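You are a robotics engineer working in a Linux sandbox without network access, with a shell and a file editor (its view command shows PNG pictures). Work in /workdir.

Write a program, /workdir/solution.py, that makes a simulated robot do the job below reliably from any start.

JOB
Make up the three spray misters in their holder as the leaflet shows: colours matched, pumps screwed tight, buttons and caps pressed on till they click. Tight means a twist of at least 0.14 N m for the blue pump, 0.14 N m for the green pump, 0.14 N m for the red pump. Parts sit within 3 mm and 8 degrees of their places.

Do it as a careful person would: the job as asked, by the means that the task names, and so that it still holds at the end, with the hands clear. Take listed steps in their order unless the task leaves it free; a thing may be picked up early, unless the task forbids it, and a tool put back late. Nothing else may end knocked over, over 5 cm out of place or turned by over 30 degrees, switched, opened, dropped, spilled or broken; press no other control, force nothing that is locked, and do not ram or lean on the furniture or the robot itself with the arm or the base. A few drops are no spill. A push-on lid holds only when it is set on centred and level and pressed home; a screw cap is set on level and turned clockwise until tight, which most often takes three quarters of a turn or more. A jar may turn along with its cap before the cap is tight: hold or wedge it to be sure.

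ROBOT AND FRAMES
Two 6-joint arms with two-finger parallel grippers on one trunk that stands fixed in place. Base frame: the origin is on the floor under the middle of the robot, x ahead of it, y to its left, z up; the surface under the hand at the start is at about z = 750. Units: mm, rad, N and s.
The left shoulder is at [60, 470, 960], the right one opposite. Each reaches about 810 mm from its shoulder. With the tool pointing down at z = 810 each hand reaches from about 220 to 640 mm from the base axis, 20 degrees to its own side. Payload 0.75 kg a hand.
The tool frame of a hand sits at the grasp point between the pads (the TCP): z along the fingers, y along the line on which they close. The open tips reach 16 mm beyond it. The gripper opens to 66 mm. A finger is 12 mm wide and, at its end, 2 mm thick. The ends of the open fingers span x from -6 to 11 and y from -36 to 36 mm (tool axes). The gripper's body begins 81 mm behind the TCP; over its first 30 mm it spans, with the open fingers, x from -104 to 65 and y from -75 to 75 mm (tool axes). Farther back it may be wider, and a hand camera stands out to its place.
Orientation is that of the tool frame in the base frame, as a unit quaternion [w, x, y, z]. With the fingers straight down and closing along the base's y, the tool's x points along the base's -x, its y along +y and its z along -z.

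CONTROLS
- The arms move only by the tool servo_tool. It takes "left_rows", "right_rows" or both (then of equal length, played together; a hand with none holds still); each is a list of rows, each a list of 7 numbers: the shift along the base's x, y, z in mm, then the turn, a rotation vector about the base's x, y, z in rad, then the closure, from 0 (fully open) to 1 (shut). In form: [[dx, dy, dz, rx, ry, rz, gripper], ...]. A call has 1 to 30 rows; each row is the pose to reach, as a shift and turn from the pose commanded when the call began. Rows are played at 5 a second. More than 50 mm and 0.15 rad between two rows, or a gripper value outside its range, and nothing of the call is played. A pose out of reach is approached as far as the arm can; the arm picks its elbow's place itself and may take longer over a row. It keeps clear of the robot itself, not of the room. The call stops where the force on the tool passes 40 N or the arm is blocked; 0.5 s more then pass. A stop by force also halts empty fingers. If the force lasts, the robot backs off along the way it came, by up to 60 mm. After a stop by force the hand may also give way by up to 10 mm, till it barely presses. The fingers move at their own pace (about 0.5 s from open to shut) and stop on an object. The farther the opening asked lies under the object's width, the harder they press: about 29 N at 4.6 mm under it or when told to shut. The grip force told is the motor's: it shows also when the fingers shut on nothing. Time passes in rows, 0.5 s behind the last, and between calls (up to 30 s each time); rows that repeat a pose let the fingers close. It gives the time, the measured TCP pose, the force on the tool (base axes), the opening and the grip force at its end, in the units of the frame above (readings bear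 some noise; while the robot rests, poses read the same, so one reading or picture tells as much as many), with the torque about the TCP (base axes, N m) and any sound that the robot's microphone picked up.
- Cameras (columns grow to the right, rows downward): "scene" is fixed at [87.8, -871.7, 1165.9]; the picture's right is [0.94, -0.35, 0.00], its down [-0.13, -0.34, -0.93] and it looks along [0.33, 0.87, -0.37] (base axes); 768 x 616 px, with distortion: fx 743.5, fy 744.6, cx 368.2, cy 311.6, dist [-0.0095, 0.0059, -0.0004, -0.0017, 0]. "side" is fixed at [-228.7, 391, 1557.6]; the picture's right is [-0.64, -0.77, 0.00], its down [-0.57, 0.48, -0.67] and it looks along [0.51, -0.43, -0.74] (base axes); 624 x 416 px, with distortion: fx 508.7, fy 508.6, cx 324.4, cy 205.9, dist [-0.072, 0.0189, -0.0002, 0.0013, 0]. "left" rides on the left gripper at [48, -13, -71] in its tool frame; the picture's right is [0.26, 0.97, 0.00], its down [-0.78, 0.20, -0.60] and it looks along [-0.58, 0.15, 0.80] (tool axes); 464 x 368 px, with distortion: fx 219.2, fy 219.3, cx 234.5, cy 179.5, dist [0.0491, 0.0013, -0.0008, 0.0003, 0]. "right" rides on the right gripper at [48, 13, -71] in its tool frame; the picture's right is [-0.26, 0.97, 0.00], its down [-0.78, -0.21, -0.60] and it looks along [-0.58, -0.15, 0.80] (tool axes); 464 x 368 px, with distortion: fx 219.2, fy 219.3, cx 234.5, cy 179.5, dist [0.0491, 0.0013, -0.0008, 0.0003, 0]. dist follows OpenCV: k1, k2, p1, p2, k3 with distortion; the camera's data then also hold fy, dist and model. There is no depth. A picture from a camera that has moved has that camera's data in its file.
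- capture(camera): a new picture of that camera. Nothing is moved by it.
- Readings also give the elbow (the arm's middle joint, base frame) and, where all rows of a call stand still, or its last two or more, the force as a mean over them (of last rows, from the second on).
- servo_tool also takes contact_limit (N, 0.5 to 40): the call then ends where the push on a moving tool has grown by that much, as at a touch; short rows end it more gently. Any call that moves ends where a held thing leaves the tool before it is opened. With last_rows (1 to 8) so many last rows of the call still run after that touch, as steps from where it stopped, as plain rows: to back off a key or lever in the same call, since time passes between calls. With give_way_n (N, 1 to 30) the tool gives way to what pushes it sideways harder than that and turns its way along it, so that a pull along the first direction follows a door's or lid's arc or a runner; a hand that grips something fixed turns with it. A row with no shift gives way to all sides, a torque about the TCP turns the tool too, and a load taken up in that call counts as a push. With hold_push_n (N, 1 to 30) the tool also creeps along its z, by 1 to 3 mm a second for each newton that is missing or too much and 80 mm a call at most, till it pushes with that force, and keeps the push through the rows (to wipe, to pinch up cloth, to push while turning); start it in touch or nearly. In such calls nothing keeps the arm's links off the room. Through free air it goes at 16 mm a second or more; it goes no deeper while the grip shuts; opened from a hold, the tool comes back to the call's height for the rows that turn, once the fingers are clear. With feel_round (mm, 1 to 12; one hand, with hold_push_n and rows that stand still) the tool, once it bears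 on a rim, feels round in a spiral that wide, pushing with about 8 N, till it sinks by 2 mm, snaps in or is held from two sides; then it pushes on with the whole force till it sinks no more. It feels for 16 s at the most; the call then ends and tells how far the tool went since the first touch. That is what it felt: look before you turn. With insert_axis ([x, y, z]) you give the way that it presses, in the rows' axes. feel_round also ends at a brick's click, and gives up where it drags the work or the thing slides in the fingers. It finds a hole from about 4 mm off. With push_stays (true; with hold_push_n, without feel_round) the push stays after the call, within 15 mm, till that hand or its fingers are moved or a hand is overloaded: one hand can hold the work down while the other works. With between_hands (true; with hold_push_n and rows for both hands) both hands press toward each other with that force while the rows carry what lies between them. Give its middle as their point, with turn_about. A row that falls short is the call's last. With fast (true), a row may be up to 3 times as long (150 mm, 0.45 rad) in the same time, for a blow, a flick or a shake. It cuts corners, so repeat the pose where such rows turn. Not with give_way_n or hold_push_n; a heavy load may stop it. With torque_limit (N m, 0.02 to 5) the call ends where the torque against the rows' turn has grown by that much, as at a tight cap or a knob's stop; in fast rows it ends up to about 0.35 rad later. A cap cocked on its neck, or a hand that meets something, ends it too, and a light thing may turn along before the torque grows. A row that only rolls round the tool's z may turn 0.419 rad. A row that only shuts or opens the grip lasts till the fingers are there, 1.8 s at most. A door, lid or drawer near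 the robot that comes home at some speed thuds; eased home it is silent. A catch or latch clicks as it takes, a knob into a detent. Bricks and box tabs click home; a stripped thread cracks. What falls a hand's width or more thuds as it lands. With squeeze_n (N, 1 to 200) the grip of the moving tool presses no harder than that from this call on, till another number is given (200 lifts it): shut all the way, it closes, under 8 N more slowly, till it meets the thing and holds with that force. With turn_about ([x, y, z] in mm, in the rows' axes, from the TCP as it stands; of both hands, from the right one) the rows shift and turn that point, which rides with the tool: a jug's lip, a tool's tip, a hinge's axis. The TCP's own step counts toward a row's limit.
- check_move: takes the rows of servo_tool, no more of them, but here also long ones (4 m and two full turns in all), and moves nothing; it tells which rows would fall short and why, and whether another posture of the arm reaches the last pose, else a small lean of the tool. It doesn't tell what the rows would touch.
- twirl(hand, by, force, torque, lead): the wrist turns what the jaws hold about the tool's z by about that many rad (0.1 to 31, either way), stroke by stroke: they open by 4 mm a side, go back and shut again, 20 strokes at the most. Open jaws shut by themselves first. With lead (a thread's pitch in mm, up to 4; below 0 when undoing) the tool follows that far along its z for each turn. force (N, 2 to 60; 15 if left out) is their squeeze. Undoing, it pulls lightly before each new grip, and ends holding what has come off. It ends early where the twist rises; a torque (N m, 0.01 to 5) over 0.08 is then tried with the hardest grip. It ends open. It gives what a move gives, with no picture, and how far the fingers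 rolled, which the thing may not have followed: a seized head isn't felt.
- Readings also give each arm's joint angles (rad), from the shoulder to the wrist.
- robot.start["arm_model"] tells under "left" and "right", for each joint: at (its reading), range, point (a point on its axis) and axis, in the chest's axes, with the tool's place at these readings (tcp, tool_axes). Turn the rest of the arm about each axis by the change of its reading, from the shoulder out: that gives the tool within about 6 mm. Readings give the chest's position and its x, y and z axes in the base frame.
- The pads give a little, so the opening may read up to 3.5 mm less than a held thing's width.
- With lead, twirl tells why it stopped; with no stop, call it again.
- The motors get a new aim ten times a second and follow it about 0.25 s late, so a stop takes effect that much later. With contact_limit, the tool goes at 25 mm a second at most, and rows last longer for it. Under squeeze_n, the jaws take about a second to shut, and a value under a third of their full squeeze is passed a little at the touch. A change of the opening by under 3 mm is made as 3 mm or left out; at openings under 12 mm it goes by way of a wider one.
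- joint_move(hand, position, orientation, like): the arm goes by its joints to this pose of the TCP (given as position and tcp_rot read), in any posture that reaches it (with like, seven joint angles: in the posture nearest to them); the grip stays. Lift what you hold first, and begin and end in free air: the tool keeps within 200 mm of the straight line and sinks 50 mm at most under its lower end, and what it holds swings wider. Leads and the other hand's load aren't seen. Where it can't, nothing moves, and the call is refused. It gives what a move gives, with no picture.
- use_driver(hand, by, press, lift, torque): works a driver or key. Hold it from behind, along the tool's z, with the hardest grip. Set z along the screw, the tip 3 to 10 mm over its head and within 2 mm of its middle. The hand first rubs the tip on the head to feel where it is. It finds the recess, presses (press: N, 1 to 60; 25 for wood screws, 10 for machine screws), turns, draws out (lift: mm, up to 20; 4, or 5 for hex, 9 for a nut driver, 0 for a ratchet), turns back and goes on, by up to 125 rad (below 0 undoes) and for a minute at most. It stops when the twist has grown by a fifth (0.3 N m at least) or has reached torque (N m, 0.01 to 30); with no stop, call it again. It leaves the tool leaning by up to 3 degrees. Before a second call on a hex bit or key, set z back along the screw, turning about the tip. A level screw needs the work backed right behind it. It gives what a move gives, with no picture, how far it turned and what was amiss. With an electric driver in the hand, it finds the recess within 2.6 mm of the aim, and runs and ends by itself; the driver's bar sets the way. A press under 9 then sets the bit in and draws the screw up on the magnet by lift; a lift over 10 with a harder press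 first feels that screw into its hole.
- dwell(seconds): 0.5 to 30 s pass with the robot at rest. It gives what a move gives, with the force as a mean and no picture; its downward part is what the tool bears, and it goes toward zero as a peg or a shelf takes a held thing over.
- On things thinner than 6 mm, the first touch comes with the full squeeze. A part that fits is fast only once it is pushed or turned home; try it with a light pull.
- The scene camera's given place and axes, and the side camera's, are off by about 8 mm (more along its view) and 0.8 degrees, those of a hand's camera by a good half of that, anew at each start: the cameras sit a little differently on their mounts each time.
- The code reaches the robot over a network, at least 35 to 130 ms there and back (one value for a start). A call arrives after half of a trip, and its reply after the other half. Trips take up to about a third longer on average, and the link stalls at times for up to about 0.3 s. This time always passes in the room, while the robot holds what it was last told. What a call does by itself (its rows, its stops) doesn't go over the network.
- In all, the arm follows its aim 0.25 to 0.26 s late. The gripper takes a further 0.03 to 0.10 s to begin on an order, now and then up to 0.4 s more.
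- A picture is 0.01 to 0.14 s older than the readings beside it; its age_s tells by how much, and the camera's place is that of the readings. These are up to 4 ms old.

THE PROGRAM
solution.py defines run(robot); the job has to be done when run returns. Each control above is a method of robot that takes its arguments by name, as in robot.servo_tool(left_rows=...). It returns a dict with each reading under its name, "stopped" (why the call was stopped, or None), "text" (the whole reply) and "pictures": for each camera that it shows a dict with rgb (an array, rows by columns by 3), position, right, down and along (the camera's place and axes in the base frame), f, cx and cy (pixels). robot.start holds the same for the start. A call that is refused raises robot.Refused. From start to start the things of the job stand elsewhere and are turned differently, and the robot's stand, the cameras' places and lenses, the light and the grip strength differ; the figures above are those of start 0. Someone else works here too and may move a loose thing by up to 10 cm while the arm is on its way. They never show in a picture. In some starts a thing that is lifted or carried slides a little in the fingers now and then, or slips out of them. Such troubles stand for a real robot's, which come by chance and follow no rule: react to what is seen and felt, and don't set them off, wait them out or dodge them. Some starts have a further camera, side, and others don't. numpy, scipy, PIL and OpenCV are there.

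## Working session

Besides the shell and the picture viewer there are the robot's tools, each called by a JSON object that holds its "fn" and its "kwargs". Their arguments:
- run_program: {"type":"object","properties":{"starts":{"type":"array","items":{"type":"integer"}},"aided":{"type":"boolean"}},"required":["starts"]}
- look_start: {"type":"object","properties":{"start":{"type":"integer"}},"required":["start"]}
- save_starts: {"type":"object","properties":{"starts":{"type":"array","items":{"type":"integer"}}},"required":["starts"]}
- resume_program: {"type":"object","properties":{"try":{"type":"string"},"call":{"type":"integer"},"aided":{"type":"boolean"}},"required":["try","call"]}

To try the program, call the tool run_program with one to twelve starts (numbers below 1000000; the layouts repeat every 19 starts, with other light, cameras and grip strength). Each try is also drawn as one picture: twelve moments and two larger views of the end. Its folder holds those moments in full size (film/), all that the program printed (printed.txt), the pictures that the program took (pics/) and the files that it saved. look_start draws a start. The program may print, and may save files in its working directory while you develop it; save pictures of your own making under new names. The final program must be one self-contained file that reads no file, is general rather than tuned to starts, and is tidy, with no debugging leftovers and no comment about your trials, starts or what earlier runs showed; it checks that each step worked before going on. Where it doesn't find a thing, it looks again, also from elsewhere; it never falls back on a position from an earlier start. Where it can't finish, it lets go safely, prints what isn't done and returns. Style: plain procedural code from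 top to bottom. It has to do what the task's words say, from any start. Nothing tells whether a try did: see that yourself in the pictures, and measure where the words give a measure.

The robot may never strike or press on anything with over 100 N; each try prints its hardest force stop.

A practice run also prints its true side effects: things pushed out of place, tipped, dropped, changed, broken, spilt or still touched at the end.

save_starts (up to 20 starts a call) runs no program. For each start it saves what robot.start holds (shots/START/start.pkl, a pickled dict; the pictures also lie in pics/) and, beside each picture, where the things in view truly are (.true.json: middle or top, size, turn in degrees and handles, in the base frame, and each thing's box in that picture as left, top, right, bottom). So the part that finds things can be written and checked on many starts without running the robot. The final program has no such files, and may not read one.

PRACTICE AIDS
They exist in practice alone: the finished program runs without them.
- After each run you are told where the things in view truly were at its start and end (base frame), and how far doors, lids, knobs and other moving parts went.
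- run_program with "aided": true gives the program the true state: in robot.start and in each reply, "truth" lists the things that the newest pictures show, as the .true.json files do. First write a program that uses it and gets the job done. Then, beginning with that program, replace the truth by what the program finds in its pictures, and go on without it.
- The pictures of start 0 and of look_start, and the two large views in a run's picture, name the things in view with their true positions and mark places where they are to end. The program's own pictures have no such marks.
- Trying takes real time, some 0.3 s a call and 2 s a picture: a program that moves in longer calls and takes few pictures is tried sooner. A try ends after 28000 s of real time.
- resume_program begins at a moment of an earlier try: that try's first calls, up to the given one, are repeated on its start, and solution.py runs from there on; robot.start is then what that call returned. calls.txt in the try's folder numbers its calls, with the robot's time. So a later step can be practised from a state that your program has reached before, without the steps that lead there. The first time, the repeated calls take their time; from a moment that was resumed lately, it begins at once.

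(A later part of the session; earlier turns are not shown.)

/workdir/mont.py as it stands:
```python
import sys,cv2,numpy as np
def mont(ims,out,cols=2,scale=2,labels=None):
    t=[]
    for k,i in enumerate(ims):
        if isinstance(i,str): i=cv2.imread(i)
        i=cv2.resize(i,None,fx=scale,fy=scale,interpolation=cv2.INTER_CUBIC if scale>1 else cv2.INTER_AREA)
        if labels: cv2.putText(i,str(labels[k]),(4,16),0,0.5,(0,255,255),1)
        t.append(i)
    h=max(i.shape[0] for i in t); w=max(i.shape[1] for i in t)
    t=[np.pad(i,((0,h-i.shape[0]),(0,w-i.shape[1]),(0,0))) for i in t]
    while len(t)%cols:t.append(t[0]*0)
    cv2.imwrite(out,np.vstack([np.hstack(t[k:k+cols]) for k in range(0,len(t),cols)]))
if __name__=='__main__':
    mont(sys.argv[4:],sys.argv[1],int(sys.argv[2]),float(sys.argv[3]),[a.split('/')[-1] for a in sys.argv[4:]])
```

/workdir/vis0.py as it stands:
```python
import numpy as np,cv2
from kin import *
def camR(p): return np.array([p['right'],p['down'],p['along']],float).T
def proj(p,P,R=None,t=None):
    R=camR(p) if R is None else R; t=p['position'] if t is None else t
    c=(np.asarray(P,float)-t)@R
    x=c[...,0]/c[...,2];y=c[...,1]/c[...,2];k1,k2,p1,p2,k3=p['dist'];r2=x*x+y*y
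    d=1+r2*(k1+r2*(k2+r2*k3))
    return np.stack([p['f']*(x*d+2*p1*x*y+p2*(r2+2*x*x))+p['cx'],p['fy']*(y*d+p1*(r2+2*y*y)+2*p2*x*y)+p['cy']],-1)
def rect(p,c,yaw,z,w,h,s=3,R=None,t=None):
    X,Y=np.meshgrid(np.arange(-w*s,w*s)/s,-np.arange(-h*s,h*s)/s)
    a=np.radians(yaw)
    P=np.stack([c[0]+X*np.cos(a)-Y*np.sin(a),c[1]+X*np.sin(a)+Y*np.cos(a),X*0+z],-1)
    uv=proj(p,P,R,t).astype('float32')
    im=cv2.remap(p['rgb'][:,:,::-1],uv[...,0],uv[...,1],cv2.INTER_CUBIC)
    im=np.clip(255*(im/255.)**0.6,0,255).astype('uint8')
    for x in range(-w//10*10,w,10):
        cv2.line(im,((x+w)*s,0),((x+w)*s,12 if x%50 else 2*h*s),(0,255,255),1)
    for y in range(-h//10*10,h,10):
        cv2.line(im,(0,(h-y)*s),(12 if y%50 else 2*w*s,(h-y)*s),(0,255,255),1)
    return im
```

```bash
cd /workdir && cat src/e_move.py src/f_survey.py src/g_ops.py
```

```text
# ---------------------------------------------------------------- moving the arms

WRIST = np.array([0., 0., -200.])
SAFE_HEIGHT = 945.


def solve_joints(hand, T, q, model=true_chain):
    for _ in range(25):
        now, J = model(hand, q)
        change = np.linalg.solve(J[:, :6].T @ J[:, :6] + 1e-6 * np.eye(6), J[:, :6].T @ between(now, T))
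        q = q + change * min(1, .4 / max(np.abs(change).max(), 1e-9))
        if np.abs(change).max() < 2e-5:
            return q
    return None


def joints_for(hand, T, margin=.1):
    """The readings at which the tool truly has pose T, or None where that is out of reach or near a joint's end."""
    def bearings(tool):
        arm = heading(apply(tool, WRIST) - hand.shoulder)
        return np.array([arm, wrapped(heading(tool[:3, 1]) - np.pi / 2 - arm)])

    q = np.array([0, .6, 1.2, 0, 1.2, 0])
    q[[0, 5]] = hand.at[[0, 5]] + np.sign(hand.axes[[0, 5], 2]) * (bearings(T) - bearings(hand.tool))
    q = solve_joints(hand, T, q) if np.linalg.norm(apply(T, WRIST) - hand.shoulder) < 620 else None
    if q is None or (q < hand.range[:, 0] + margin * np.array([1, 1, 2.5, 1, 1, 1])).any() \
            or (q > hand.range[:, 1] - margin * np.array([1, .4, 1, 1, 1, 1])).any():
        return None
    return q


def within_reach(hand, T):
    """T, drawn level toward the shoulder as far as needed."""
    inward = unit((hand.shoulder - apply(T, WRIST)) * [1, 1, 0])
    for distance in np.arange(0, 400, 6.):
        near = nudged(T, np.r_[distance * inward, 0, 0, 0])
        if joints_for(hand, near) is not None:
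            return near
    return place_of(hand)


def after_call(world, reply):
    world.reply = reply
    for hand in world.hands:
        take_readings(world, hand, reply)
    return reply


def play_of(hand, q):
    """How far friction lets each joint stay behind its command."""
    return np.array([.003, 2.7e-5 * abs(chain(hand, q)[1][2, 1]), .003, .002, .003, .002])


def send(world, hand, poses, **options):
    """Commands these poses, one a row."""
    for first in range(0, len(poses), 30):
        batch = poses[first:first + 30]
        rows = np.round([[*between(hand.sent, T), hand.closure] for T in batch], 5).tolist()
        reply = after_call(world, world.robot.servo_tool(**{hand.name + '_rows': rows}, **options))
        hand.sent = chain(hand, hand.q)[0] if reply['stopped'] else batch[-1]
        if reply['stopped']:
            break
    return reply


def lag_of(hand):
    aim = solve_joints(hand, hand.sent, hand.q, chain)
    return np.zeros(6) if aim is None else aim - hand.q


def follow(world, hand, path, **options):
    """Runs through joint readings, each joint commanded beyond its aim by the lag it has when it moves that way."""
    before, last, lag, way = hand.q, hand.q, lag_of(hand), np.zeros(6)
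    poses = []
    for q in path:
        moves = np.abs(q - last) > 1e-3
        way, last = np.where(moves, np.sign(q - last), way), np.where(moves, q, last)
        lag = np.where(moves, hand.sag + way * play_of(hand, q), lag)
        poses.append(chain(hand, np.clip(q + lag, hand.range[:, 0] + .01, hand.range[:, 1] - .005))[0])
    reply = send(world, hand, poses + poses[-1:], **options)
    if not reply['stopped']:
        lag, play = lag_of(hand), play_of(hand, hand.q)
        hand.sag += .6 * np.where(np.abs(hand.q - before) > .02, np.clip(lag - way * play - hand.sag, -.015, .015), 0)
        hand.way = way[0] or hand.way
    return reply


def paced(hand, corners, speed):
    """Rows along straight lines in joint space, starting and ending gently."""
    corners = np.array([hand.q, *corners])
    fine = np.vstack([np.linspace(a, b, 5)[:-1] for a, b in zip(corners, corners[1:])] + [corners[-1]])
    poses = [chain(hand, q)[0] for q in fine]
    steps = np.array([between(a, b) for a, b in zip(poses, poses[1:])])
    along = np.r_[0, np.cumsum(np.maximum(np.linalg.norm(steps[:, :3], axis=1) / speed, np.linalg.norm(steps[:, 3:], axis=1) / .11))]
    marks = [0.]
    while marks[-1] < along[-1] - 1e-9:
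        marks.append(min(along[-1], marks[-1] + min(1, .4 + .5 * marks[-1], .25 + .45 * (along[-1] - marks[-1]))))
    return np.transpose([np.interp(marks[1:] or [0.], along, joint) for joint in fine.T])


def line(hand, A, B):
    step = between(A, B)
    count = int(max(np.linalg.norm(step[:3]) / 25, np.linalg.norm(step[3:]) / .2)) + 1
    return [nudged(A, step * k / count) for k in range(1, count + 1)]


def joints_along(hand, poses):
    return [joints_for(hand, T if joints_for(hand, T, .05) is not None else within_reach(hand, T), .05) for T in poses]


def move(world, hand, T, speed=20., **options):
    """Goes straight to T."""
    corners = [q for q in joints_along(hand, line(hand, place_of(hand), T)) if q is not None]
    return follow(world, hand, paced(hand, corners, speed), **options)


def step_down(world, hand, miss, drop, turn, lever):
    """One short shift down that also works off a level miss. Descending keeps the lifting joints taut, so they obey closely."""
    outward = apply(place_of(hand), PAD) - hand.shoulder
    across = unit(np.cross(hand.axes[0], outward))
    aside = miss @ across
    along = (miss - aside * across) * [1, 1, 0]
    shift = along * (.45 if np.linalg.norm(along) < 1 else .75) - drop * UP - np.cross(turn, lever)
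    if abs(aside) > .35:
        slack = 0 if np.sign(aside) == hand.way else .003 * np.hypot(*outward[:2])
        hand.way = np.sign(aside)
        shift += (.8 * aside + hand.way * slack) * across
    return send(world, hand, [nudged(hand.sent, np.r_[shift, turn])] * 2)


def travel(world, hand, T):
    """Goes to T over the top of everything on the table."""
    here = place_of(hand)
    hang = 16. if hand.held is None else here[2, 3] - place_of(hand.held)[2, 3]
    height = (SAFE_HEIGHT if hang < 60 else SAFE_HEIGHT - 45) + hang
    high_here, high_there = (raised(A, max(0, height - A[2, 3])) for A in (here, T))
    poses = line(hand, here, high_here) + [high_there] + line(hand, high_there, T)
    return follow(world, hand, paced(hand, [q for q in joints_along(hand, poses) if q is not None], 36.))


def set_fingers(world, hand, gap, **options):
    hand.closure = float(np.clip(1 - gap / OPEN, 0, 1))
    return after_call(world, world.robot.servo_tool(**{hand.name + '_rows': [[0] * 6 + [hand.closure]] * 3}, **options))


# ---------------------------------------------------------------- the survey

def known(world, kind, colour=None):
    return [t for t in world.things if t.kind == kind and colour in (None, t.colour)]


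def add_found(world, view, kind, colour, most):
    """Takes up to so many things that this view shows into the filter."""
    added = []
    for support, colour, T in candidates(world, view, kind, colour):
        taken = any(t.kind == kind and (kind == 'holder' or colour is not None and t.colour == colour)
                    or t.kind in DRUMS and np.linalg.norm((place_of(t) - T)[:2, 3]) < 20 for t in world.things)
        if len(added) < most and not taken:
            thing = new_thing(world, kind, colour, T, ON_TRAY * ([1, 1, 0, 0, 0, 1] if kind == 'holder' else 1))
            observe(world, view, thing)
            if seen(thing):
                added.append(thing)
            else:
                forget(world, thing)
    return added


def find_missing(world, view, kinds):
    for kind in kinds:
        for colour in COLOURS if kind in ('ring', 'pump') else [None]:
            lack = (1 if kind == 'holder' or colour is not None else 3) - len(known(world, kind, colour))
            if lack > 0:
                add_found(world, view, kind, colour, lack)


def park(world, hand):
    travel(world, hand, hand_pose([280, hand.shoulder[1] * .95, 1030], 0.))


def survey(world, hand, kinds):
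    side = np.sign(hand.shoulder[1])
    shots = []
    for x, y, azimuth, tilt in (300, 130, -.6, 0), (300, 370, 0, 0), (440, 420, .3, -.2), (440, 200, -.5, -.2), (380, 40, -1., .15):
        travel(world, hand, hand_pose([x, side * y, 1020], side * azimuth, tilt))
        shots.append((world.reply, take_picture(world, hand)))
    fit_mount(hand, [view.rgb for _, view in shots])
    for second in False, True:
        for reply, view in shots:
            take_readings(world, hand, reply)
            view.blind = blind_spots(hand)
            study(world, view)
            find_missing(world, view, [k for k in kinds if second or k in ('holder', 'ring', 'pump')])
            for thing in world.things[:]:
                if thing.misses > thing.hits:
                    forget(world, thing)


# ---------------------------------------------------------------- picking and placing

GRIP_HEIGHT = dict(bottle=110., ring=8.6, tube=116., pump=10.5, button=11.5, cap=20.)
GRIP_WIDTH = dict(bottle=24., ring=35., tube=23., pump=29.4, button=13.6, cap=23.)
FOOT_IN_POCKET = 12.


def gripper_points(gap):
    def box(x, y, z):
        return np.mgrid[x[0]:x[1]:complex(0, 2 + abs(x[1] - x[0]) // 12), y[0]:y[1]:complex(0, 2 + abs(y[1] - y[0]) // 12), z:z:1j].reshape(3, -1).T

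    points = [box((-24, 24), (-75, 75), -81), box((35, 66), (-32, 32), -72), box((35, 66), (-32, 32), -92),
              box((-104, -50), (-24, 24), -88), box((-28, 28), (-30, 30), -135)]
    for side in -1, 1:
        for k in np.linspace(0, 1, 7):
            points.append(box((-2 - 22 * k, 8 + 16 * k), (side * gap / 2, side * (gap / 2 + 3 + 32 * k)), 16 - 68 * k))
    return np.vstack(points)


def clearance(world, T, gap, but=()):
    """How near the gripper at pose T comes to any known thing but these."""
    points, least = apply(T, gripper_points(gap)), 50.
    for thing in world.things:
        at = place_of(thing)
        if all(thing is not b for b in but) and root_of(thing).kind != 'hand' and np.linalg.norm((at - T)[:2, 3]) < 300:
            p = apply(inv(at), points)
            for size, z0, z1 in solids(thing.kind):
                aside = np.hypot(p[:, 0], p[:, 1]) - size if np.isscalar(size) else (np.abs(p[:, :2]) - size).max(1)
                least = min(least, np.maximum(aside, p[:, 2] - z1).min())
    return least


def good_poses(world, hand, pad, tilt, lift, gap, azimuths=None, but=()):
    """The azimuths at which the hand, so tilted, can work at this point and that far above it; the best first."""
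    outward = heading(pad - hand.shoulder)
    azimuths = outward + np.radians(np.arange(-165, 180, 15)) if azimuths is None else azimuths
    for azimuth in sorted(azimuths, key=lambda a: abs(wrapped(a - outward))):
        T = hand_pose(pad, azimuth, tilt)
        if joints_for(hand, T, .2) is not None and joints_for(hand, raised(T, lift), .15) is not None and clearance(world, T, gap, but) > 4:
            yield azimuth


def grip_point(thing):
    return apply(place_of(thing), GRIP_HEIGHT[thing.kind] * UP)


def take_in_hand(world, hand, thing):
    """The closed fingers have centred the thing and lined it up; the rest of its pose in the hand is as last seen."""
    T = inv(place_of(hand)) @ place_of(thing)
    axis, grip = T[:3, 2], apply(T, GRIP_HEIGHT[thing.kind] * UP)
    R = rot(np.cross(axis, unit(axis * [1, 0, 1]))) @ T[:3, :3]
    reset(world, thing, pose(grip * [1, 0, 1] - R[:, 2] * GRIP_HEIGHT[thing.kind], R), np.zeros(6), hand)
    loosen(world, thing, [1., .5, 1., .01, .02, .05])
    hand.held = thing


def lower(world, hand, goal, point, until=0., looks=(), longest=6.):
    """Steps down till this point of the hand is that high over its place in the pose goal(), looking at the given heights.

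    Gives False where something holds the hand up.
    """
    looks, behind = list(looks), 0.
    for count in range(60):
        here = place_of(hand)
        while looks and (apply(here, point) - apply(goal(), point))[2] < looks[0]:
            looks = [height for height in looks[1:] if height < (apply(here, point) - apply(goal(), point))[2] - 1]
            look(world, hand)
            here = place_of(hand)
        miss = apply(goal(), point) - apply(here, point)
        left, turn = -miss[2] - until, between(here, goal())[3:]
        if left < .6:
            return True
        drop = min(left, np.clip(.3 * left, 1.5, longest))
        turn = turn * (left > 10 and count % 2 and np.linalg.norm(turn) > .013)
        if step_down(world, hand, miss, drop, turn, here[:3, :3] @ point)['stopped']:
            return False
        behind = max(0, behind + .85 * drop - (apply(here, point) - apply(place_of(hand), point))[2]) * (count > 1 or left < 10)
        trace(world, hand, miss, behind)
        if behind > 4:
            return False
    return False


def pick(world, hand, thing, azimuth, tilt):
    def goal():
        return hand_pose(grip_point(thing), azimuth, tilt)

    hand.closure = 0.
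    travel(world, hand, raised(goal(), 45))
    look(world, hand)
    hand.closure = 1 - (GRIP_WIDTH[thing.kind] + 20) / OPEN
    lower(world, hand, goal, PAD, looks=[26, 5], longest=8.)
    set_fingers(world, hand, 0)
    take_in_hand(world, hand, thing)
    look(world, hand)
    move(world, hand, raised(place_of(hand), 25), 8.)
    look(world, hand)


def hand_over(hand, seat, height, azimuth):
    """The hand's pose that holds its part upright at this height over the seat."""
    part = hand.held
    if part.kind == 'bottle':
        options = [seat @ pose(height * UP, rot(yaw * UP)) @ inv(part.T) for yaw in (0, np.pi)]
        return min(options, key=lambda T: abs(wrapped(heading(T[:3, 1]) - np.pi / 2 - azimuth)))
    T = raised(seat, height) @ inv(part.T)
    return raised(seat, height) @ pose(R=rot(wrapped(azimuth + np.pi / 2 - heading(T[:3, 1])) * UP)) @ inv(part.T)
```

```bash
cd /workdir && cat dev/common.py dev/m1.py build.sh; ls runs v | head -80
```

```text
# ---- dev harness
import pickle, sys, time, os, traceback
np.set_printoptions(precision=1, suppress=True, linewidth=220)
DEV = Record(n=0, pics=0, log=None, truth=None, draw=True)
def D(*a):
    print(f'[{DEV.n}]', *a, file=DEV.log, flush=True)
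class Proxy:
    def __init__(s, r): s.r = r; s.start = r.start; s.Refused = r.Refused
    def __getattr__(s, k):
        def f(**kw):
            DEV.n += 1
            o = getattr(s.r, k)(**kw)
            if o.get('stopped'): D('STOPPED', k, o['stopped'], '|', ' '.join(l for l in o['text'].split('\n') if ': [' not in l and 'finger_gap' not in l and 'gripper_force' not in l))
            elif 'sound' in o['text'] or 'heard' in o['text']: D('SOUND', [l for l in o['text'].split('\n') if 'sound' in l or 'heard' in l])
            if k == 'capture' and 'truth' in o: DEV.truth = o['truth']['things'] if isinstance(o['truth'], dict) else o['truth']
            return o
        return f
def nm(t): return t.kind[:3] + ('' if t.colour is None else 'RGB'[t.colour])
_look = look
def look(world, hand):
    v = _look(world, hand)
    near = sorted(world.things, key=lambda t: np.linalg.norm(grip_point(t) - place_of(hand)[:3, 3]) if t.kind in DRUMS else 90)
    D('look', hand.name[0], place_of(hand)[:3, 3], ' '.join(f'{nm(t)}:{t.support:.2f}' for t in near[:7] if t.support is not None),
      '' if hand.held is None else f'held p={apply(hand.held.T, GRIP_HEIGHT[hand.held.kind] * UP)} ax={np.degrees(hand.held.T[:2, 2])}')
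    if DEV.draw: cv2.imwrite(f'o{DEV.n:04d}.jpg', overlay(world, v))
    return v
def checkpoint(world, name):
    r = world.robot; world.robot = None
    pickle.dump((world, DEV.n), open(f'ck_{name}.pkl', 'wb')); world.robot = r
    D('CHECKPOINT', name)
def restore(robot, path):
    world, DEV.n = pickle.load(open(path, 'rb')); world.robot = Proxy(robot)
    return world
def fresh(robot):
    world = Record(robot=Proxy(robot), cov=np.zeros((0, 0)), things=[], spare=[], reply=robot.start)
    world.hands = [new_hand(world, name) for name in ('left', 'right')]
    return world
def true_of(kind, near):
    c = [t for t in DEV.truth or [] if t['name'].endswith(kind)]
    if not c: return None
    t = min(c, key=lambda t: np.linalg.norm(np.array(t['centre'][:2]) - near[:2]))
    return t['centre'], t['yaw'], t['tilt'], t['foot_top_z']
def run(robot):
    DEV.log = open('log.txt', 'w'); t = time.time()
    try: main(robot)
    except Exception: D(traceback.format_exc()); print(traceback.format_exc()[-600:])
    print('calls', DEV.n, 'real', round(time.time() - t))
def overlay(w,v,s=2,things=None):
    im=cv2.resize((255*(v.rgb[:,:,::-1]/255)**.7).astype('uint8'),None,fx=s,fy=s,interpolation=cv2.INTER_CUBIC)
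    for c in cv2.findContours((v.blind>0).astype('uint8'),cv2.RETR_LIST,cv2.CHAIN_APPROX_SIMPLE)[0]: cv2.polylines(im,[c*s],True,(200,100,0),1)
    for t in things or w.things:
        if t.kind=='rack':continue
        T=place_of(t);E,sh=visible_edges(w,v,t.kind,t.colour,T,t)
        if len(E)==0:continue
        u,n,g=in_picture(v.hand.lens,inv(camera_of(v.hand))@T,E);off,cl=find_edges(v.image,u,n,E[:,9],2)
        for a,o,ww in zip(u,off,cl): cv2.circle(im,tuple(np.round((a+.5)*s-.5).astype(int).tolist()),1,(0,255,255) if ww>.25 and abs(o)<.9 else (255,0,255),-1)
        if t.support is not None: cv2.putText(im,f'{t.support:.2f}',tuple((u.max(0)*s).astype(int).tolist()),0,.4,(0,255,0),1)
    return im
def trace(world, hand, miss, behind):
    if behind > 2: D('   step', miss, 'behind', round(behind, 1), 'F', hand.force)
SEAT = dict(ring=94., tube=7.5, pump=104., button=132., cap=122.)
ENTRY = dict(bottle=22., ring=26., tube=113., pump=18., button=9., cap=24.)
def tr(world, t): return true_of(t.kind, place_of(t)[:3, 3])
def put(world, h, part, parent, local, az, until):
    seat = lambda: place_of(parent) @ local
    goal = lambda: hand_over(h, seat(), 0, az)
    e = ENTRY[part.kind]
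    travel(world, h, raised(goal(), e + 28)); look(world, h)
    for k in range(4):
        ok = lower(world, h, goal, part.T[:3, 3], e + 1, [e + 14, e + 5])
        ok = ok and lower(world, h, goal, part.T[:3, 3], until, [e + 2], 3. if part.kind != 'tube' else 8.)
        look(world, h); m = between(seat(), place_of(part))
        D('PUT', nm(part), ok, m[:3], np.degrees(place_of(part)[:2, 2]), 'true', tr(world, part), tr(world, parent))
        if ok or m[2] < e - 4: break
        move(world, h, raised(goal(), e + 20), 8.)
def release(world, h, part, parent, local):
    set_fingers(world, h, GRIP_WIDTH[part.kind] + 16); h.held = None
    reset(world, part, local, [.5, .5, 3, .02, .02, .03], parent)
    look(world, h)
    move(world, h, raised(place_of(h), 30)); look(world, h); D('SEATED', nm(part), part.T[:3, 3], tr(world, part))
def main(robot):
    world = fresh(robot); L, R = world.hands
    survey(world, R, ['holder', 'pump', 'tube', 'button', 'cap']); park(world, R)
    survey(world, L, ['holder', 'ring', 'bottle'])
    holder = known(world, 'holder')[0]
    pocket = lambda c: pose([POCKET_X[c], POCKET_Y, FOOT_IN_POCKET])
    seat_of = lambda c: place_of(holder) @ pocket(c)
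    order = lambda h: sorted(COLOURS, key=lambda c: -np.linalg.norm(seat_of(c)[:2, 3] - h.shoulder[:2]))
    for c in order(L):
        b = known(world, 'bottle', c)[0]; plan = None
        for tilt in np.radians([0, 10, 20, 30, 40]):
            for az in good_poses(world, L, apply(seat_of(c), 110 * UP), tilt, 50, 44):
                a0 = az + heading(place_of(b)[:, 0]) - heading(seat_of(c)[:, 0])
                a = next(good_poses(world, L, grip_point(b), tilt, 45, 44, [a0, a0 + np.pi], [b]), None)
                if a is not None: plan = tilt, a, az; break
            if plan: break
        D('plan', c, np.degrees(plan))
        tilt, a, az = plan
        pick(world, L, b, a, tilt)
        put(world, L, b, holder, pocket(c), az, 0.)
        release(world, L, b, holder, pocket(c))
    checkpoint(world, 'bottles')
    for kind, h in ('ring', L), ('tube', R):
        if h is R: park(world, L)
        for c in order(h):
            b = known(world, 'bottle', c)[0]; local = pose(SEAT[kind] * UP)
            part = [t for t in known(world, kind, c if kind in ('ring', 'pump') else None) if t.parent is None][0]
            w = GRIP_WIDTH[kind] + 20
            for tilt in np.radians([0, 10, 20, 30, 40]):
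                az = next(good_poses(world, h, apply(place_of(b) @ local, GRIP_HEIGHT[kind] * UP), tilt, ENTRY[kind] + 20, w, None, [b] + [t for t in world.things if t.parent is b]), None)
                a = next(good_poses(world, h, grip_point(part), tilt, 45, w, None, [part]), None)
                if a is not None and az is not None: break
            D('plan', kind, c, np.degrees([tilt, a, az]))
            pick(world, h, part, a, tilt)
            if kind == 'tube': move(world, h, raised(place_of(h), 85), 15.); look(world, h)
            put(world, h, part, b, local, az, -3. if kind == 'ring' else 0.)
            release(world, h, part, b, local)
        checkpoint(world, kind)
#!/bin/bash
# usage: build.sh [dev-main]
cd /workdir
if [ -z "$1" ]; then cat src/[a-z]_*.py > solution.py; else cat src/[a-z]_*.py dev/common.py dev/$1.py > solution.py; fi
python -c "import ast;ast.parse(open('/workdir/solution.py').read())"
runs:
002_start0
003_start0
004_start0
004_start12
004_start5
005_start0
005_start19
006_start9
007_start9
008_start9
009_start9
010_start3
011_start9

v:
a.png
b.png
leaf0.png
sc0.png
sc12.png
sc18.png
sc6.png
```

View /workdir/start0/pics/000_scene.png

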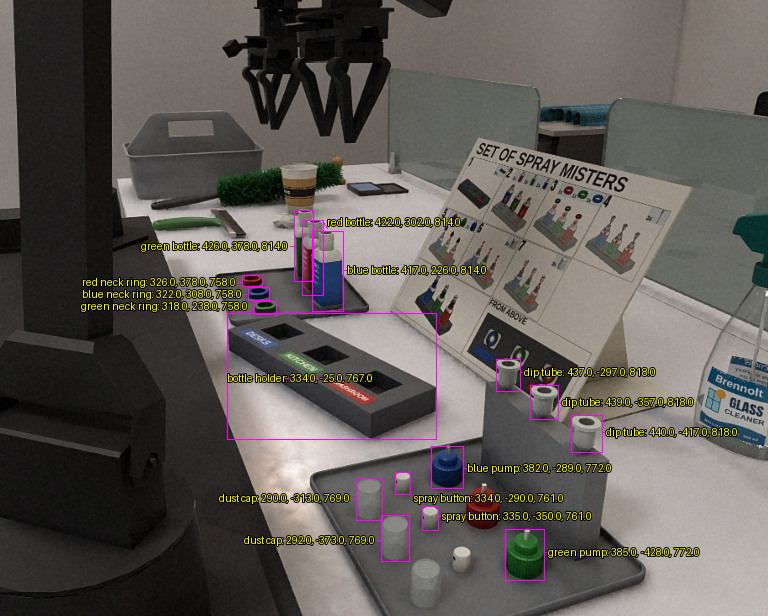

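View /workdir/v/leaf0.png

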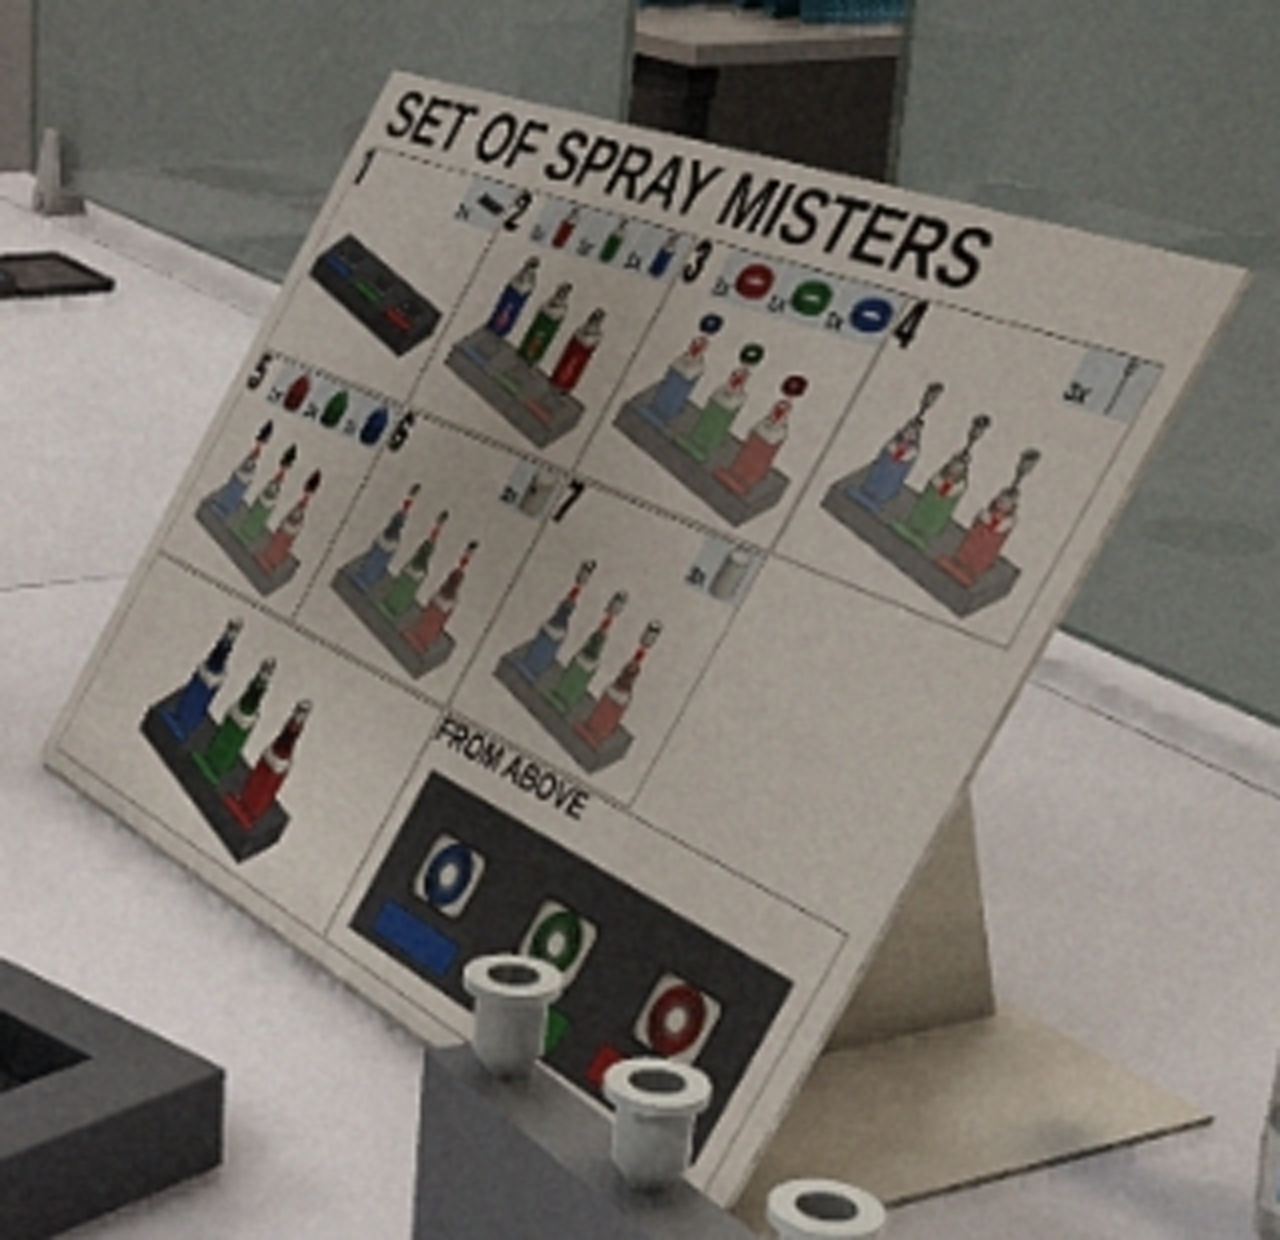

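```bash
cd /workdir && cat tr.py top.py; ls runs/011_start9 | grep -v '^o0' ; tail -30 runs/011_start9/log.txt | cut -c1-220; ls shots/0 shots/0/pics; python -c "
import json;d=json.load(open('shots/0/pics/000_scene.true.json'));print(json.dumps(d)[:2500])"
```

```text
import json,glob,numpy as np
def truth(i):
    T=[]
    for f in glob.glob(f'shots/{i}/pics/*.true.json'):
        for t in json.load(open(f))['things']:
            if not any(u['name']==t['name'] and u['centre']==t['centre'] for u in T): T.append(t)
    return T
if __name__=='__main__':
  for i in range(19):
    T=truth(i)
    print(i,len(T))
    d={}
    for t in T: d.setdefault(t['name'],[]).append((int(t['centre'][0]),int(t['centre'][1]),int(t['yaw'])))
    print('   ',' '.join(f"{''.join(w[0] for w in k.split())}:{sorted(v,key=lambda a:-a[1])}".replace(' ','') for k,v in sorted(d.items())))
from vis0 import *
from mont import mont
import pickle
o=[]
for i in range(19):
    st=pickle.load(open(f'shots/{i}/start.pkl','rb'))
    s=.45
    X,Y=np.meshgrid(np.arange(-600*s,600*s)/s,np.arange(0,650*s)/s)
    P=np.stack([750-Y,-X,X*0+752],-1)
    acc=np.zeros(X.shape+(3,));W=np.zeros(X.shape)
    for c,wt in (('left',100),('right',100),('side',3),('scene',1)):
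        if c not in st['pictures']:continue
        p=st['pictures'][c];uv=proj(p,P).astype('float32');h,w=p['rgb'].shape[:2]
        cz=(P-p['position'])@camR(p)
        ok=(uv[...,0]>0)&(uv[...,0]<w)&(uv[...,1]>0)&(uv[...,1]<(h if wt<100 else 215))&(cz[...,2]>.5*np.linalg.norm(cz,axis=-1))
        im=cv2.remap(p['rgb'][:,:,::-1],uv[...,0],uv[...,1],cv2.INTER_LINEAR)
        acc+=im*(ok*wt)[...,None];W+=ok*wt
    im=(acc/np.maximum(W,1e-6)[...,None]).astype('uint8')
    px=lambda x,y:(int((600-y)*s),int((750-x)*s))
    for y in(470,-470): cv2.circle(im,px(60,y),int(590*s),(0,255,255),1)
    o.append(im)
mont(o[:9],'v/a.png',3,1,list(range(9)));mont(o[9:],'v/b.png',3,1,list(range(9,19)))
calls.txt
ck_bottles.pkl
ck_ring.pkl
film
film.png
log.txt
pics
printed.txt
solution.py
[396] look r [ 429.5 -288.8  886.9] tub:0.54 tub:0.69 pumB:0.55 held p=[3.2 0.  8.8] ax=[0.1 0. ]
[398] look r [ 428.7 -289.2  911.5] tub:0.53 tub:0.76 pumB:0.57 held p=[3.2 0.  8.8] ax=[0.1 0. ]
[400] look r [ 429.6 -290.   997.5] tub:0.56 tub:0.90 pumB:0.46 held p=[4.3 0.2 9.3] ax=[0.6 0.1]
[403] look r [ 360.2  -25.3 1025.4] tub:0.70 hol:0.75 botG:0.61 rinG:0.90 tub:0.94 held p=[4.  0.1 9.8] ax=[0.7 0. ]
[405] Traceback (most recent call last):
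  File "solution.py", line 989, in run
    try: main(robot)
         ~~~~^^^^^^^
  File "solution.py", line 1060, in main
    put(world, h, part, b, local, az, -3. if kind == 'ring' else 0.)
    ~~~^^^^^^^^^^^^^^^^^^^^^^^^^^^^^^^^^^^^^^^^^^^^^^^^^^^^^^^^^^^^^
  File "solution.py", line 1014, in put
    ok = lower(world, h, goal, part.T[:3, 3], e + 1, [e + 14, e + 5])
  File "solution.py", line 910, in lower
    if step_down(world, hand, miss, drop, turn, here[:3, :3] @ point)['stopped']:
       ~~~~~~~~~^^^^^^^^^^^^^^^^^^^^^^^^^^^^^^^^^^^^^^^^^^^^^^^^^^^^^
  File "solution.py", line 766, in step_down
    return send(world, hand, [nudged(hand.sent, np.r_[shift, turn])] * 2)
  File "solution.py", line 697, in send
    reply = after_call(world, world.robot.servo_tool(**{hand.name + '_rows': rows}, **options))
                              ~~~~~~~~~~~~~~~~~~~~~~^^^^^^^^^^^^^^^^^^^^^^^^^^^^^^^^^^^^^^^^^^
  File "solution.py", line 956, in f
    o = getattr(s.r, k)(**kw)
           ~~~~~~~~~~~~^^
Refused: row 1 steps farther than a row can; nothing moved

shots/0:
pics
start.pkl

shots/0/pics:
000_left.json
000_left.png
000_left.true.json
000_right.json
000_right.png
000_right.true.json
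000_scene.json
000_scene.png
000_scene.true.json
000_side.json
000_side.png
000_side.true.json
{"time_s": 0.0, "things": [{"name": "bottle holder", "centre": [334.0, -25.0, 767.0], "size": [310.0, 100.0, 34.0], "yaw": -71.0, "tilt": 0, "foot_top_z": [750.0, 784.0], "box": [227, 313, 436, 439]}, {"name": "blue bottle", "centre": [417.0, 226.0, 814.0], "size": [48.0, 38.0, 120.0], "yaw": -85.0, "tilt": 0, "foot_top_z": [754.0, 874.0], "box": [312, 231, 343, 311]}, {"name": "blue neck ring", "centre": [322.0, 308.0, 758.0], "size": [36.0, 36.0, 9.0], "yaw": -93.0, "tilt": 0, "foot_top_z": [754.0, 763.0], "box": [248, 287, 269, 300]}, {"name": "dip tube", "centre": [437.0, -297.0, 818.0], "size": [23.0, 23.0, 115.0], "yaw": -89.0, "tilt": 0, "foot_top_z": [760.0, 875.0], "box": [496, 359, 520, 391]}, {"name": "green bottle", "centre": [426.0, 378.0, 814.0], "size": [48.0, 38.0, 120.0], "yaw": -99.0, "tilt": 0, "foot_top_z": [754.0, 874.0], "box": [294, 210, 313, 281]}, {"name": "green neck ring", "centre": [318.0, 238.0, 758.0], "size": [36.0, 36.0, 9.0], "yaw": -93.0, "tilt": 0, "foot_top_z": [754.0, 763.0], "box": [254, 301, 276, 314]}, {"name": "dip tube", "centre": [439.0, -357.0, 818.0], "size": [23.0, 23.0, 115.0], "yaw": -89.0, "tilt": 0, "foot_top_z": [760.0, 875.0], "box": [530, 385, 558, 419]}, {"name": "red bottle", "centre": [422.0, 302.0, 814.0], "size": [48.0, 38.0, 120.0], "yaw": -90.0, "tilt": 0, "foot_top_z": [754.0, 874.0], "box": [302, 220, 323, 295]}, {"name": "red neck ring", "centre": [326.0, 378.0, 758.0], "size": [36.0, 36.0, 9.0], "yaw": -93.0, "tilt": 0, "foot_top_z": [754.0, 763.0], "box": [242, 275, 262, 286]}, {"name": "dip tube", "centre": [440.0, -417.0, 818.0], "size": [23.0, 23.0, 115.0], "yaw": -89.0, "tilt": 0, "foot_top_z": [760.0, 875.0],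 "box": [571, 415, 602, 452]}, {"name": "blue pump", "centre": [382.0, -289.0, 772.0], "size": [30.0, 30.0, 37.0], "yaw": -89.0, "tilt": 0, "foot_top_z": [754.0, 791.0], "box": [431, 446, 463, 488]}, {"name": "spray button", "centre": [334.0, -290.0, 761.0], "size": [14.0, 14.0, 15.0], "yaw": -89.0, "tilt": 0, "foot_top_z": [754.0, 769.0], "box": [395, 472, 410, 494]}, {"name": "dust cap", "centre": [290.0, -313.0, 769.0], "size": [24.0, 24.0, 30.0], "yaw": -89.0, "tilt": 0, "foot_top_z": [754.0, 783.0], "box": [356, 478, 382, 520]}, {"name": "green pump", "centre": [385.0, -428.0, 772.0], "size": [30.0, 30.0, 37.0], "yaw": -89.0, "tilt": 0, "foot_top_z": [754.0, 791.0], "box": [505, 529, 544, 580]}, {"name": "spray button", "centre": [335.0, -350.0, 761.0], "size": [14.0, 14.0, 15.0
```

```bash
cd /workdir && OMP_NUM_THREADS=1 python top.py && python tr.py | cut -c1-330
```

```text
0 16
    bb:[(417,226,-85)] bnr:[(322,308,-93)] bp:[(382,-289,-89)] bh:[(334,-25,-71)] dt:[(437,-297,-89),(439,-357,-89),(440,-417,-89)] dc:[(290,-313,-89),(292,-373,-89)] gb:[(426,378,-99)] gnr:[(318,238,-93)] gp:[(385,-428,-89)] rb:[(422,302,-90)] rnr:[(326,378,-93)] sb:[(334,-290,-89),(335,-350,-89)]
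1 16
    bb:[(463,282,-77)] bnr:[(357,349,-85)] bp:[(435,-249,-92)] bh:[(434,24,102)] dt:[(490,-261,-92),(488,-320,-92),(486,-380,-92)] dc:[(343,-267,-92),(340,-327,-92)] gb:[(449,434,-91)] gnr:[(363,279,-85)] gp:[(430,-388,-92)] rb:[(456,358,-82)] rnr:[(350,418,-85)] sb:[(387,-247,-92),(385,-307,-92)]
2 16
    bb:[(473,212,-84)] bnr:[(375,292,-92)] bp:[(440,-288,-93)] bh:[(419,-28,124)] dt:[(495,-301,-93),(492,-361,-93),(489,-421,-93)] dc:[(347,-306,-93),(345,-366,-93)] gb:[(478,364,-98)] gnr:[(373,222,-92)] gp:[(434,-428,-93)] rb:[(475,288,-89)] rnr:[(378,362,-92)] sb:[(392,-286,-93),(390,-346,-93)]
3 16
    bb:[(567,187,-77)] bnr:[(461,255,-85)] bp:[(549,-309,-94)] bh:[(486,-103,35)] dt:[(603,-323,-94),(599,-382,-94),(595,-442,-94)] dc:[(456,-324,-94),(451,-384,-94)] gb:[(555,338,-91)] gnr:[(467,185,-85)] gp:[(539,-448,-94)] rb:[(561,263,-82)] rnr:[(455,324,-85)] sb:[(501,-305,-94),(497,-365,-94)]
4 16
    bb:[(449,184,-80)] bnr:[(346,255,-88)] bp:[(430,-258,-94)] bh:[(382,-30,150)] dt:[(485,-271,-94),(481,-331,-94),(477,-391,-94)] dc:[(337,-274,-94),(333,-334,-94)] gb:[(442,336,-94)] gnr:[(349,185,-88)] gp:[(422,-398,-94)] rb:[(446,260,-85)] rnr:[(343,325,-88)] sb:[(382,-255,-94),(379,-315,-94)]
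5 16
    bb:[(424,176,-84)] bnr:[(326,255,-92)] bp:[(377,-370,-87)] bh:[(336,-64,-128)] dt:[(432,-377,-87),(435,-437,-87),(438,-497,-87)] dc:[(286,-396,-87),(289,-456,-87)] gb:[(428,328,-98)] gnr:[(324,185,-92)] gp:[(383,-510,-87)] rb:[(426,252,-89)] rnr:[(328,325,-92)] sb:[(329,-372,-87),(332,-432,-87)]
6 16
    bb:[(472,176,-85)] bnr:[(376,257,-93)] bp:[(429,-357,-95)] bh:[(396,-73,-102)] dt:[(483,-372,-95),(477,-432,-95),(472,-491,-95)] dc:[(335,-371,-95),(330,-430,-95)] gb:[(480,328,-99)] gnr:[(373,187,-93)] gp:[(416,-496,-95)] rb:[(476,252,-90)] rnr:[(380,327,-93)] sb:[(381,-353,-95),(376,-412,-95)]
7 16
    bb:[(524,126,-84)] bnr:[(427,206,-92)] bp:[(478,-377,-93)] bh:[(454,-107,-84)] dt:[(532,-390,-93),(529,-450,-93),(525,-510,-93)] dc:[(385,-394,-93),(381,-453,-93)] gb:[(530,278,-98)] gnr:[(424,136,-92)] gp:[(470,-517,-93)] rb:[(527,202,-89)] rnr:[(430,276,-92)] sb:[(430,-374,-93),(427,-434,-93)]
8 16
    bb:[(549,298,-80)] bnr:[(446,370,-88)] bp:[(529,-189,-86)] bh:[(489,45,-8)] dt:[(585,-195,-86),(589,-255,-86),(594,-315,-86)] dc:[(439,-218,-86),(443,-278,-86)] gb:[(543,450,-94)] gnr:[(449,300,-88)] gp:[(540,-329,-86)] rb:[(546,374,-85)] rnr:[(443,440,-88)] sb:[(481,-193,-86),(486,-253,-86)]
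9 16
    bb:[(420,267,-80)] bnr:[(317,339,-88)] bp:[(370,-224,-87)] bh:[(343,-5,-131)] dt:[(426,-232,-87),(429,-291,-87),(432,-351,-87)] dc:[(280,-251,-87),(283,-311,-87)] gb:[(414,419,-94)] gnr:[(320,269,-88)] gp:[(378,-364,-87)] rb:[(417,343,-85)] rnr:[(314,409,-88)] sb:[(322,-227,-87),(325,-287,-87)]
10 16
    bb:[(355,109,-82)] bnr:[(255,185,-90)] bp:[(342,-418,-91)] bh:[(295,-125,-81)] dt:[(397,-429,-91),(396,-489,-91),(396,-549,-91)] dc:[(250,-439,-91),(249,-499,-91)] gb:[(355,261,-96)] gnr:[(255,115,-90)] gp:[(341,-558,-91)] rb:[(355,185,-87)] rnr:[(255,255,-90)] sb:[(294,-418,-91),(293,-478,-91)]
11 16
    bb:[(414,161,-84)] bnr:[(316,240,-92)] bp:[(389,-368,-97)] bh:[(369,-67,-96)] dt:[(442,-385,-97),(434,-445,-97),(426,-504,-97)] dc:[(294,-378,-97),(287,-438,-97)] gb:[(418,313,-98)] gnr:[(314,170,-92)] gp:[(370,-507,-97)] rb:[(416,237,-89)] rnr:[(318,310,-92)] sb:[(341,-362,-97),(333,-422,-97)]
12 16
    bb:[(522,227,-80)] bnr:[(419,299,-88)] bp:[(490,-260,-97)] bh:[(457,-7,72)] dt:[(543,-276,-97),(536,-336,-97),(529,-396,-97)] dc:[(396,-271,-97),(389,-331,-97)] gb:[(516,379,-94)] gnr:[(422,229,-88)] gp:[(473,-399,-97)] rb:[(519,303,-85)] rnr:[(416,369,-88)] sb:[(442,-255,-97),(435,-314,-97)]
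13 16
    bb:[(533,335,-82)] bnr:[(434,412,-90)] bp:[(469,-166,-88)] bh:[(474,96,-105)] dt:[(525,-174,-88),(527,-234,-88),(529,-294,-88)] dc:[(378,-191,-88),(380,-251,-88)] gb:[(534,487,-96)] gnr:[(433,342,-90)] gp:[(474,-306,-88)] rb:[(534,411,-87)] rnr:[(434,482,-90)] sb:[(421,-168,-88),(423,-228,-88)]
14 16
    bb:[(446,120,-82)] bnr:[(347,196,-90)] bp:[(416,-387,-84)] bh:[(409,-101,-101)] dt:[(472,-391,-84),(478,-450,-84),(485,-510,-84)] dc:[(327,-419,-84),(334,-478,-84)] gb:[(447,272,-96)] gnr:[(346,126,-90)] gp:[(431,-526,-84)] rb:[(447,196,-87)] rnr:[(347,266,-90)] sb:[(368,-392,-84),(375,-452,-84)]
15 16
    bb:[(464,316,-80)] bnr:[(361,388,-88)] bp:[(431,-166,-89)] bh:[(407,94,131)] dt:[(486,-175,-89),(488,-235,-89),(489,-295,-89)] dc:[(340,-189,-89),(341,-249,-89)] gb:[(458,468,-94)] gnr:[(364,318,-88)] gp:[(434,-306,-89)] rb:[(461,392,-85)] rnr:[(358,458,-88)] sb:[(383,-167,-89),(384,-227,-89)]
16 16
    bb:[(399,179,-84)] bnr:[(302,259,-92)] bp:[(368,-328,-82)] bh:[(345,-39,-142)] dt:[(424,-331,-82),(432,-390,-82),(440,-450,-82)] dc:[(280,-362,-82),(288,-421,-82)] gb:[(405,331,-98)] gnr:[(299,189,-92)] gp:[(387,-467,-82)] rb:[(402,255,-89)] rnr:[(305,329,-92)] sb:[(321,-334,-82),(329,-394,-82)]
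17 16
    bb:[(404,297,-86)] bnr:[(310,379,-94)] bp:[(383,-243,-93)] bh:[(379,28,-100)] dt:[(437,-256,-93),(434,-316,-93),(430,-376,-93)] dc:[(290,-260,-93),(286,-320,-93)] gb:[(415,448,-100)] gnr:[(305,309,-94)] gp:[(375,-383,-93)] rb:[(409,372,-91)] rnr:[(314,449,-94)] sb:[(335,-240,-93),(332,-300,-93)]
18 16
    bb:[(416,263,-84)] bnr:[(319,341,-92)] bp:[(383,-230,-91)] bh:[(360,7,-127)] dt:[(438,-241,-91),(437,-301,-91),(436,-361,-91)] dc:[(290,-251,-91),(289,-311,-91)] gb:[(421,415,-98)] gnr:[(317,271,-92)] gp:[(380,-370,-91)] rb:[(419,339,-89)] rnr:[(321,411,-92)] sb:[(335,-229,-91),(334,-289,-91)]
```

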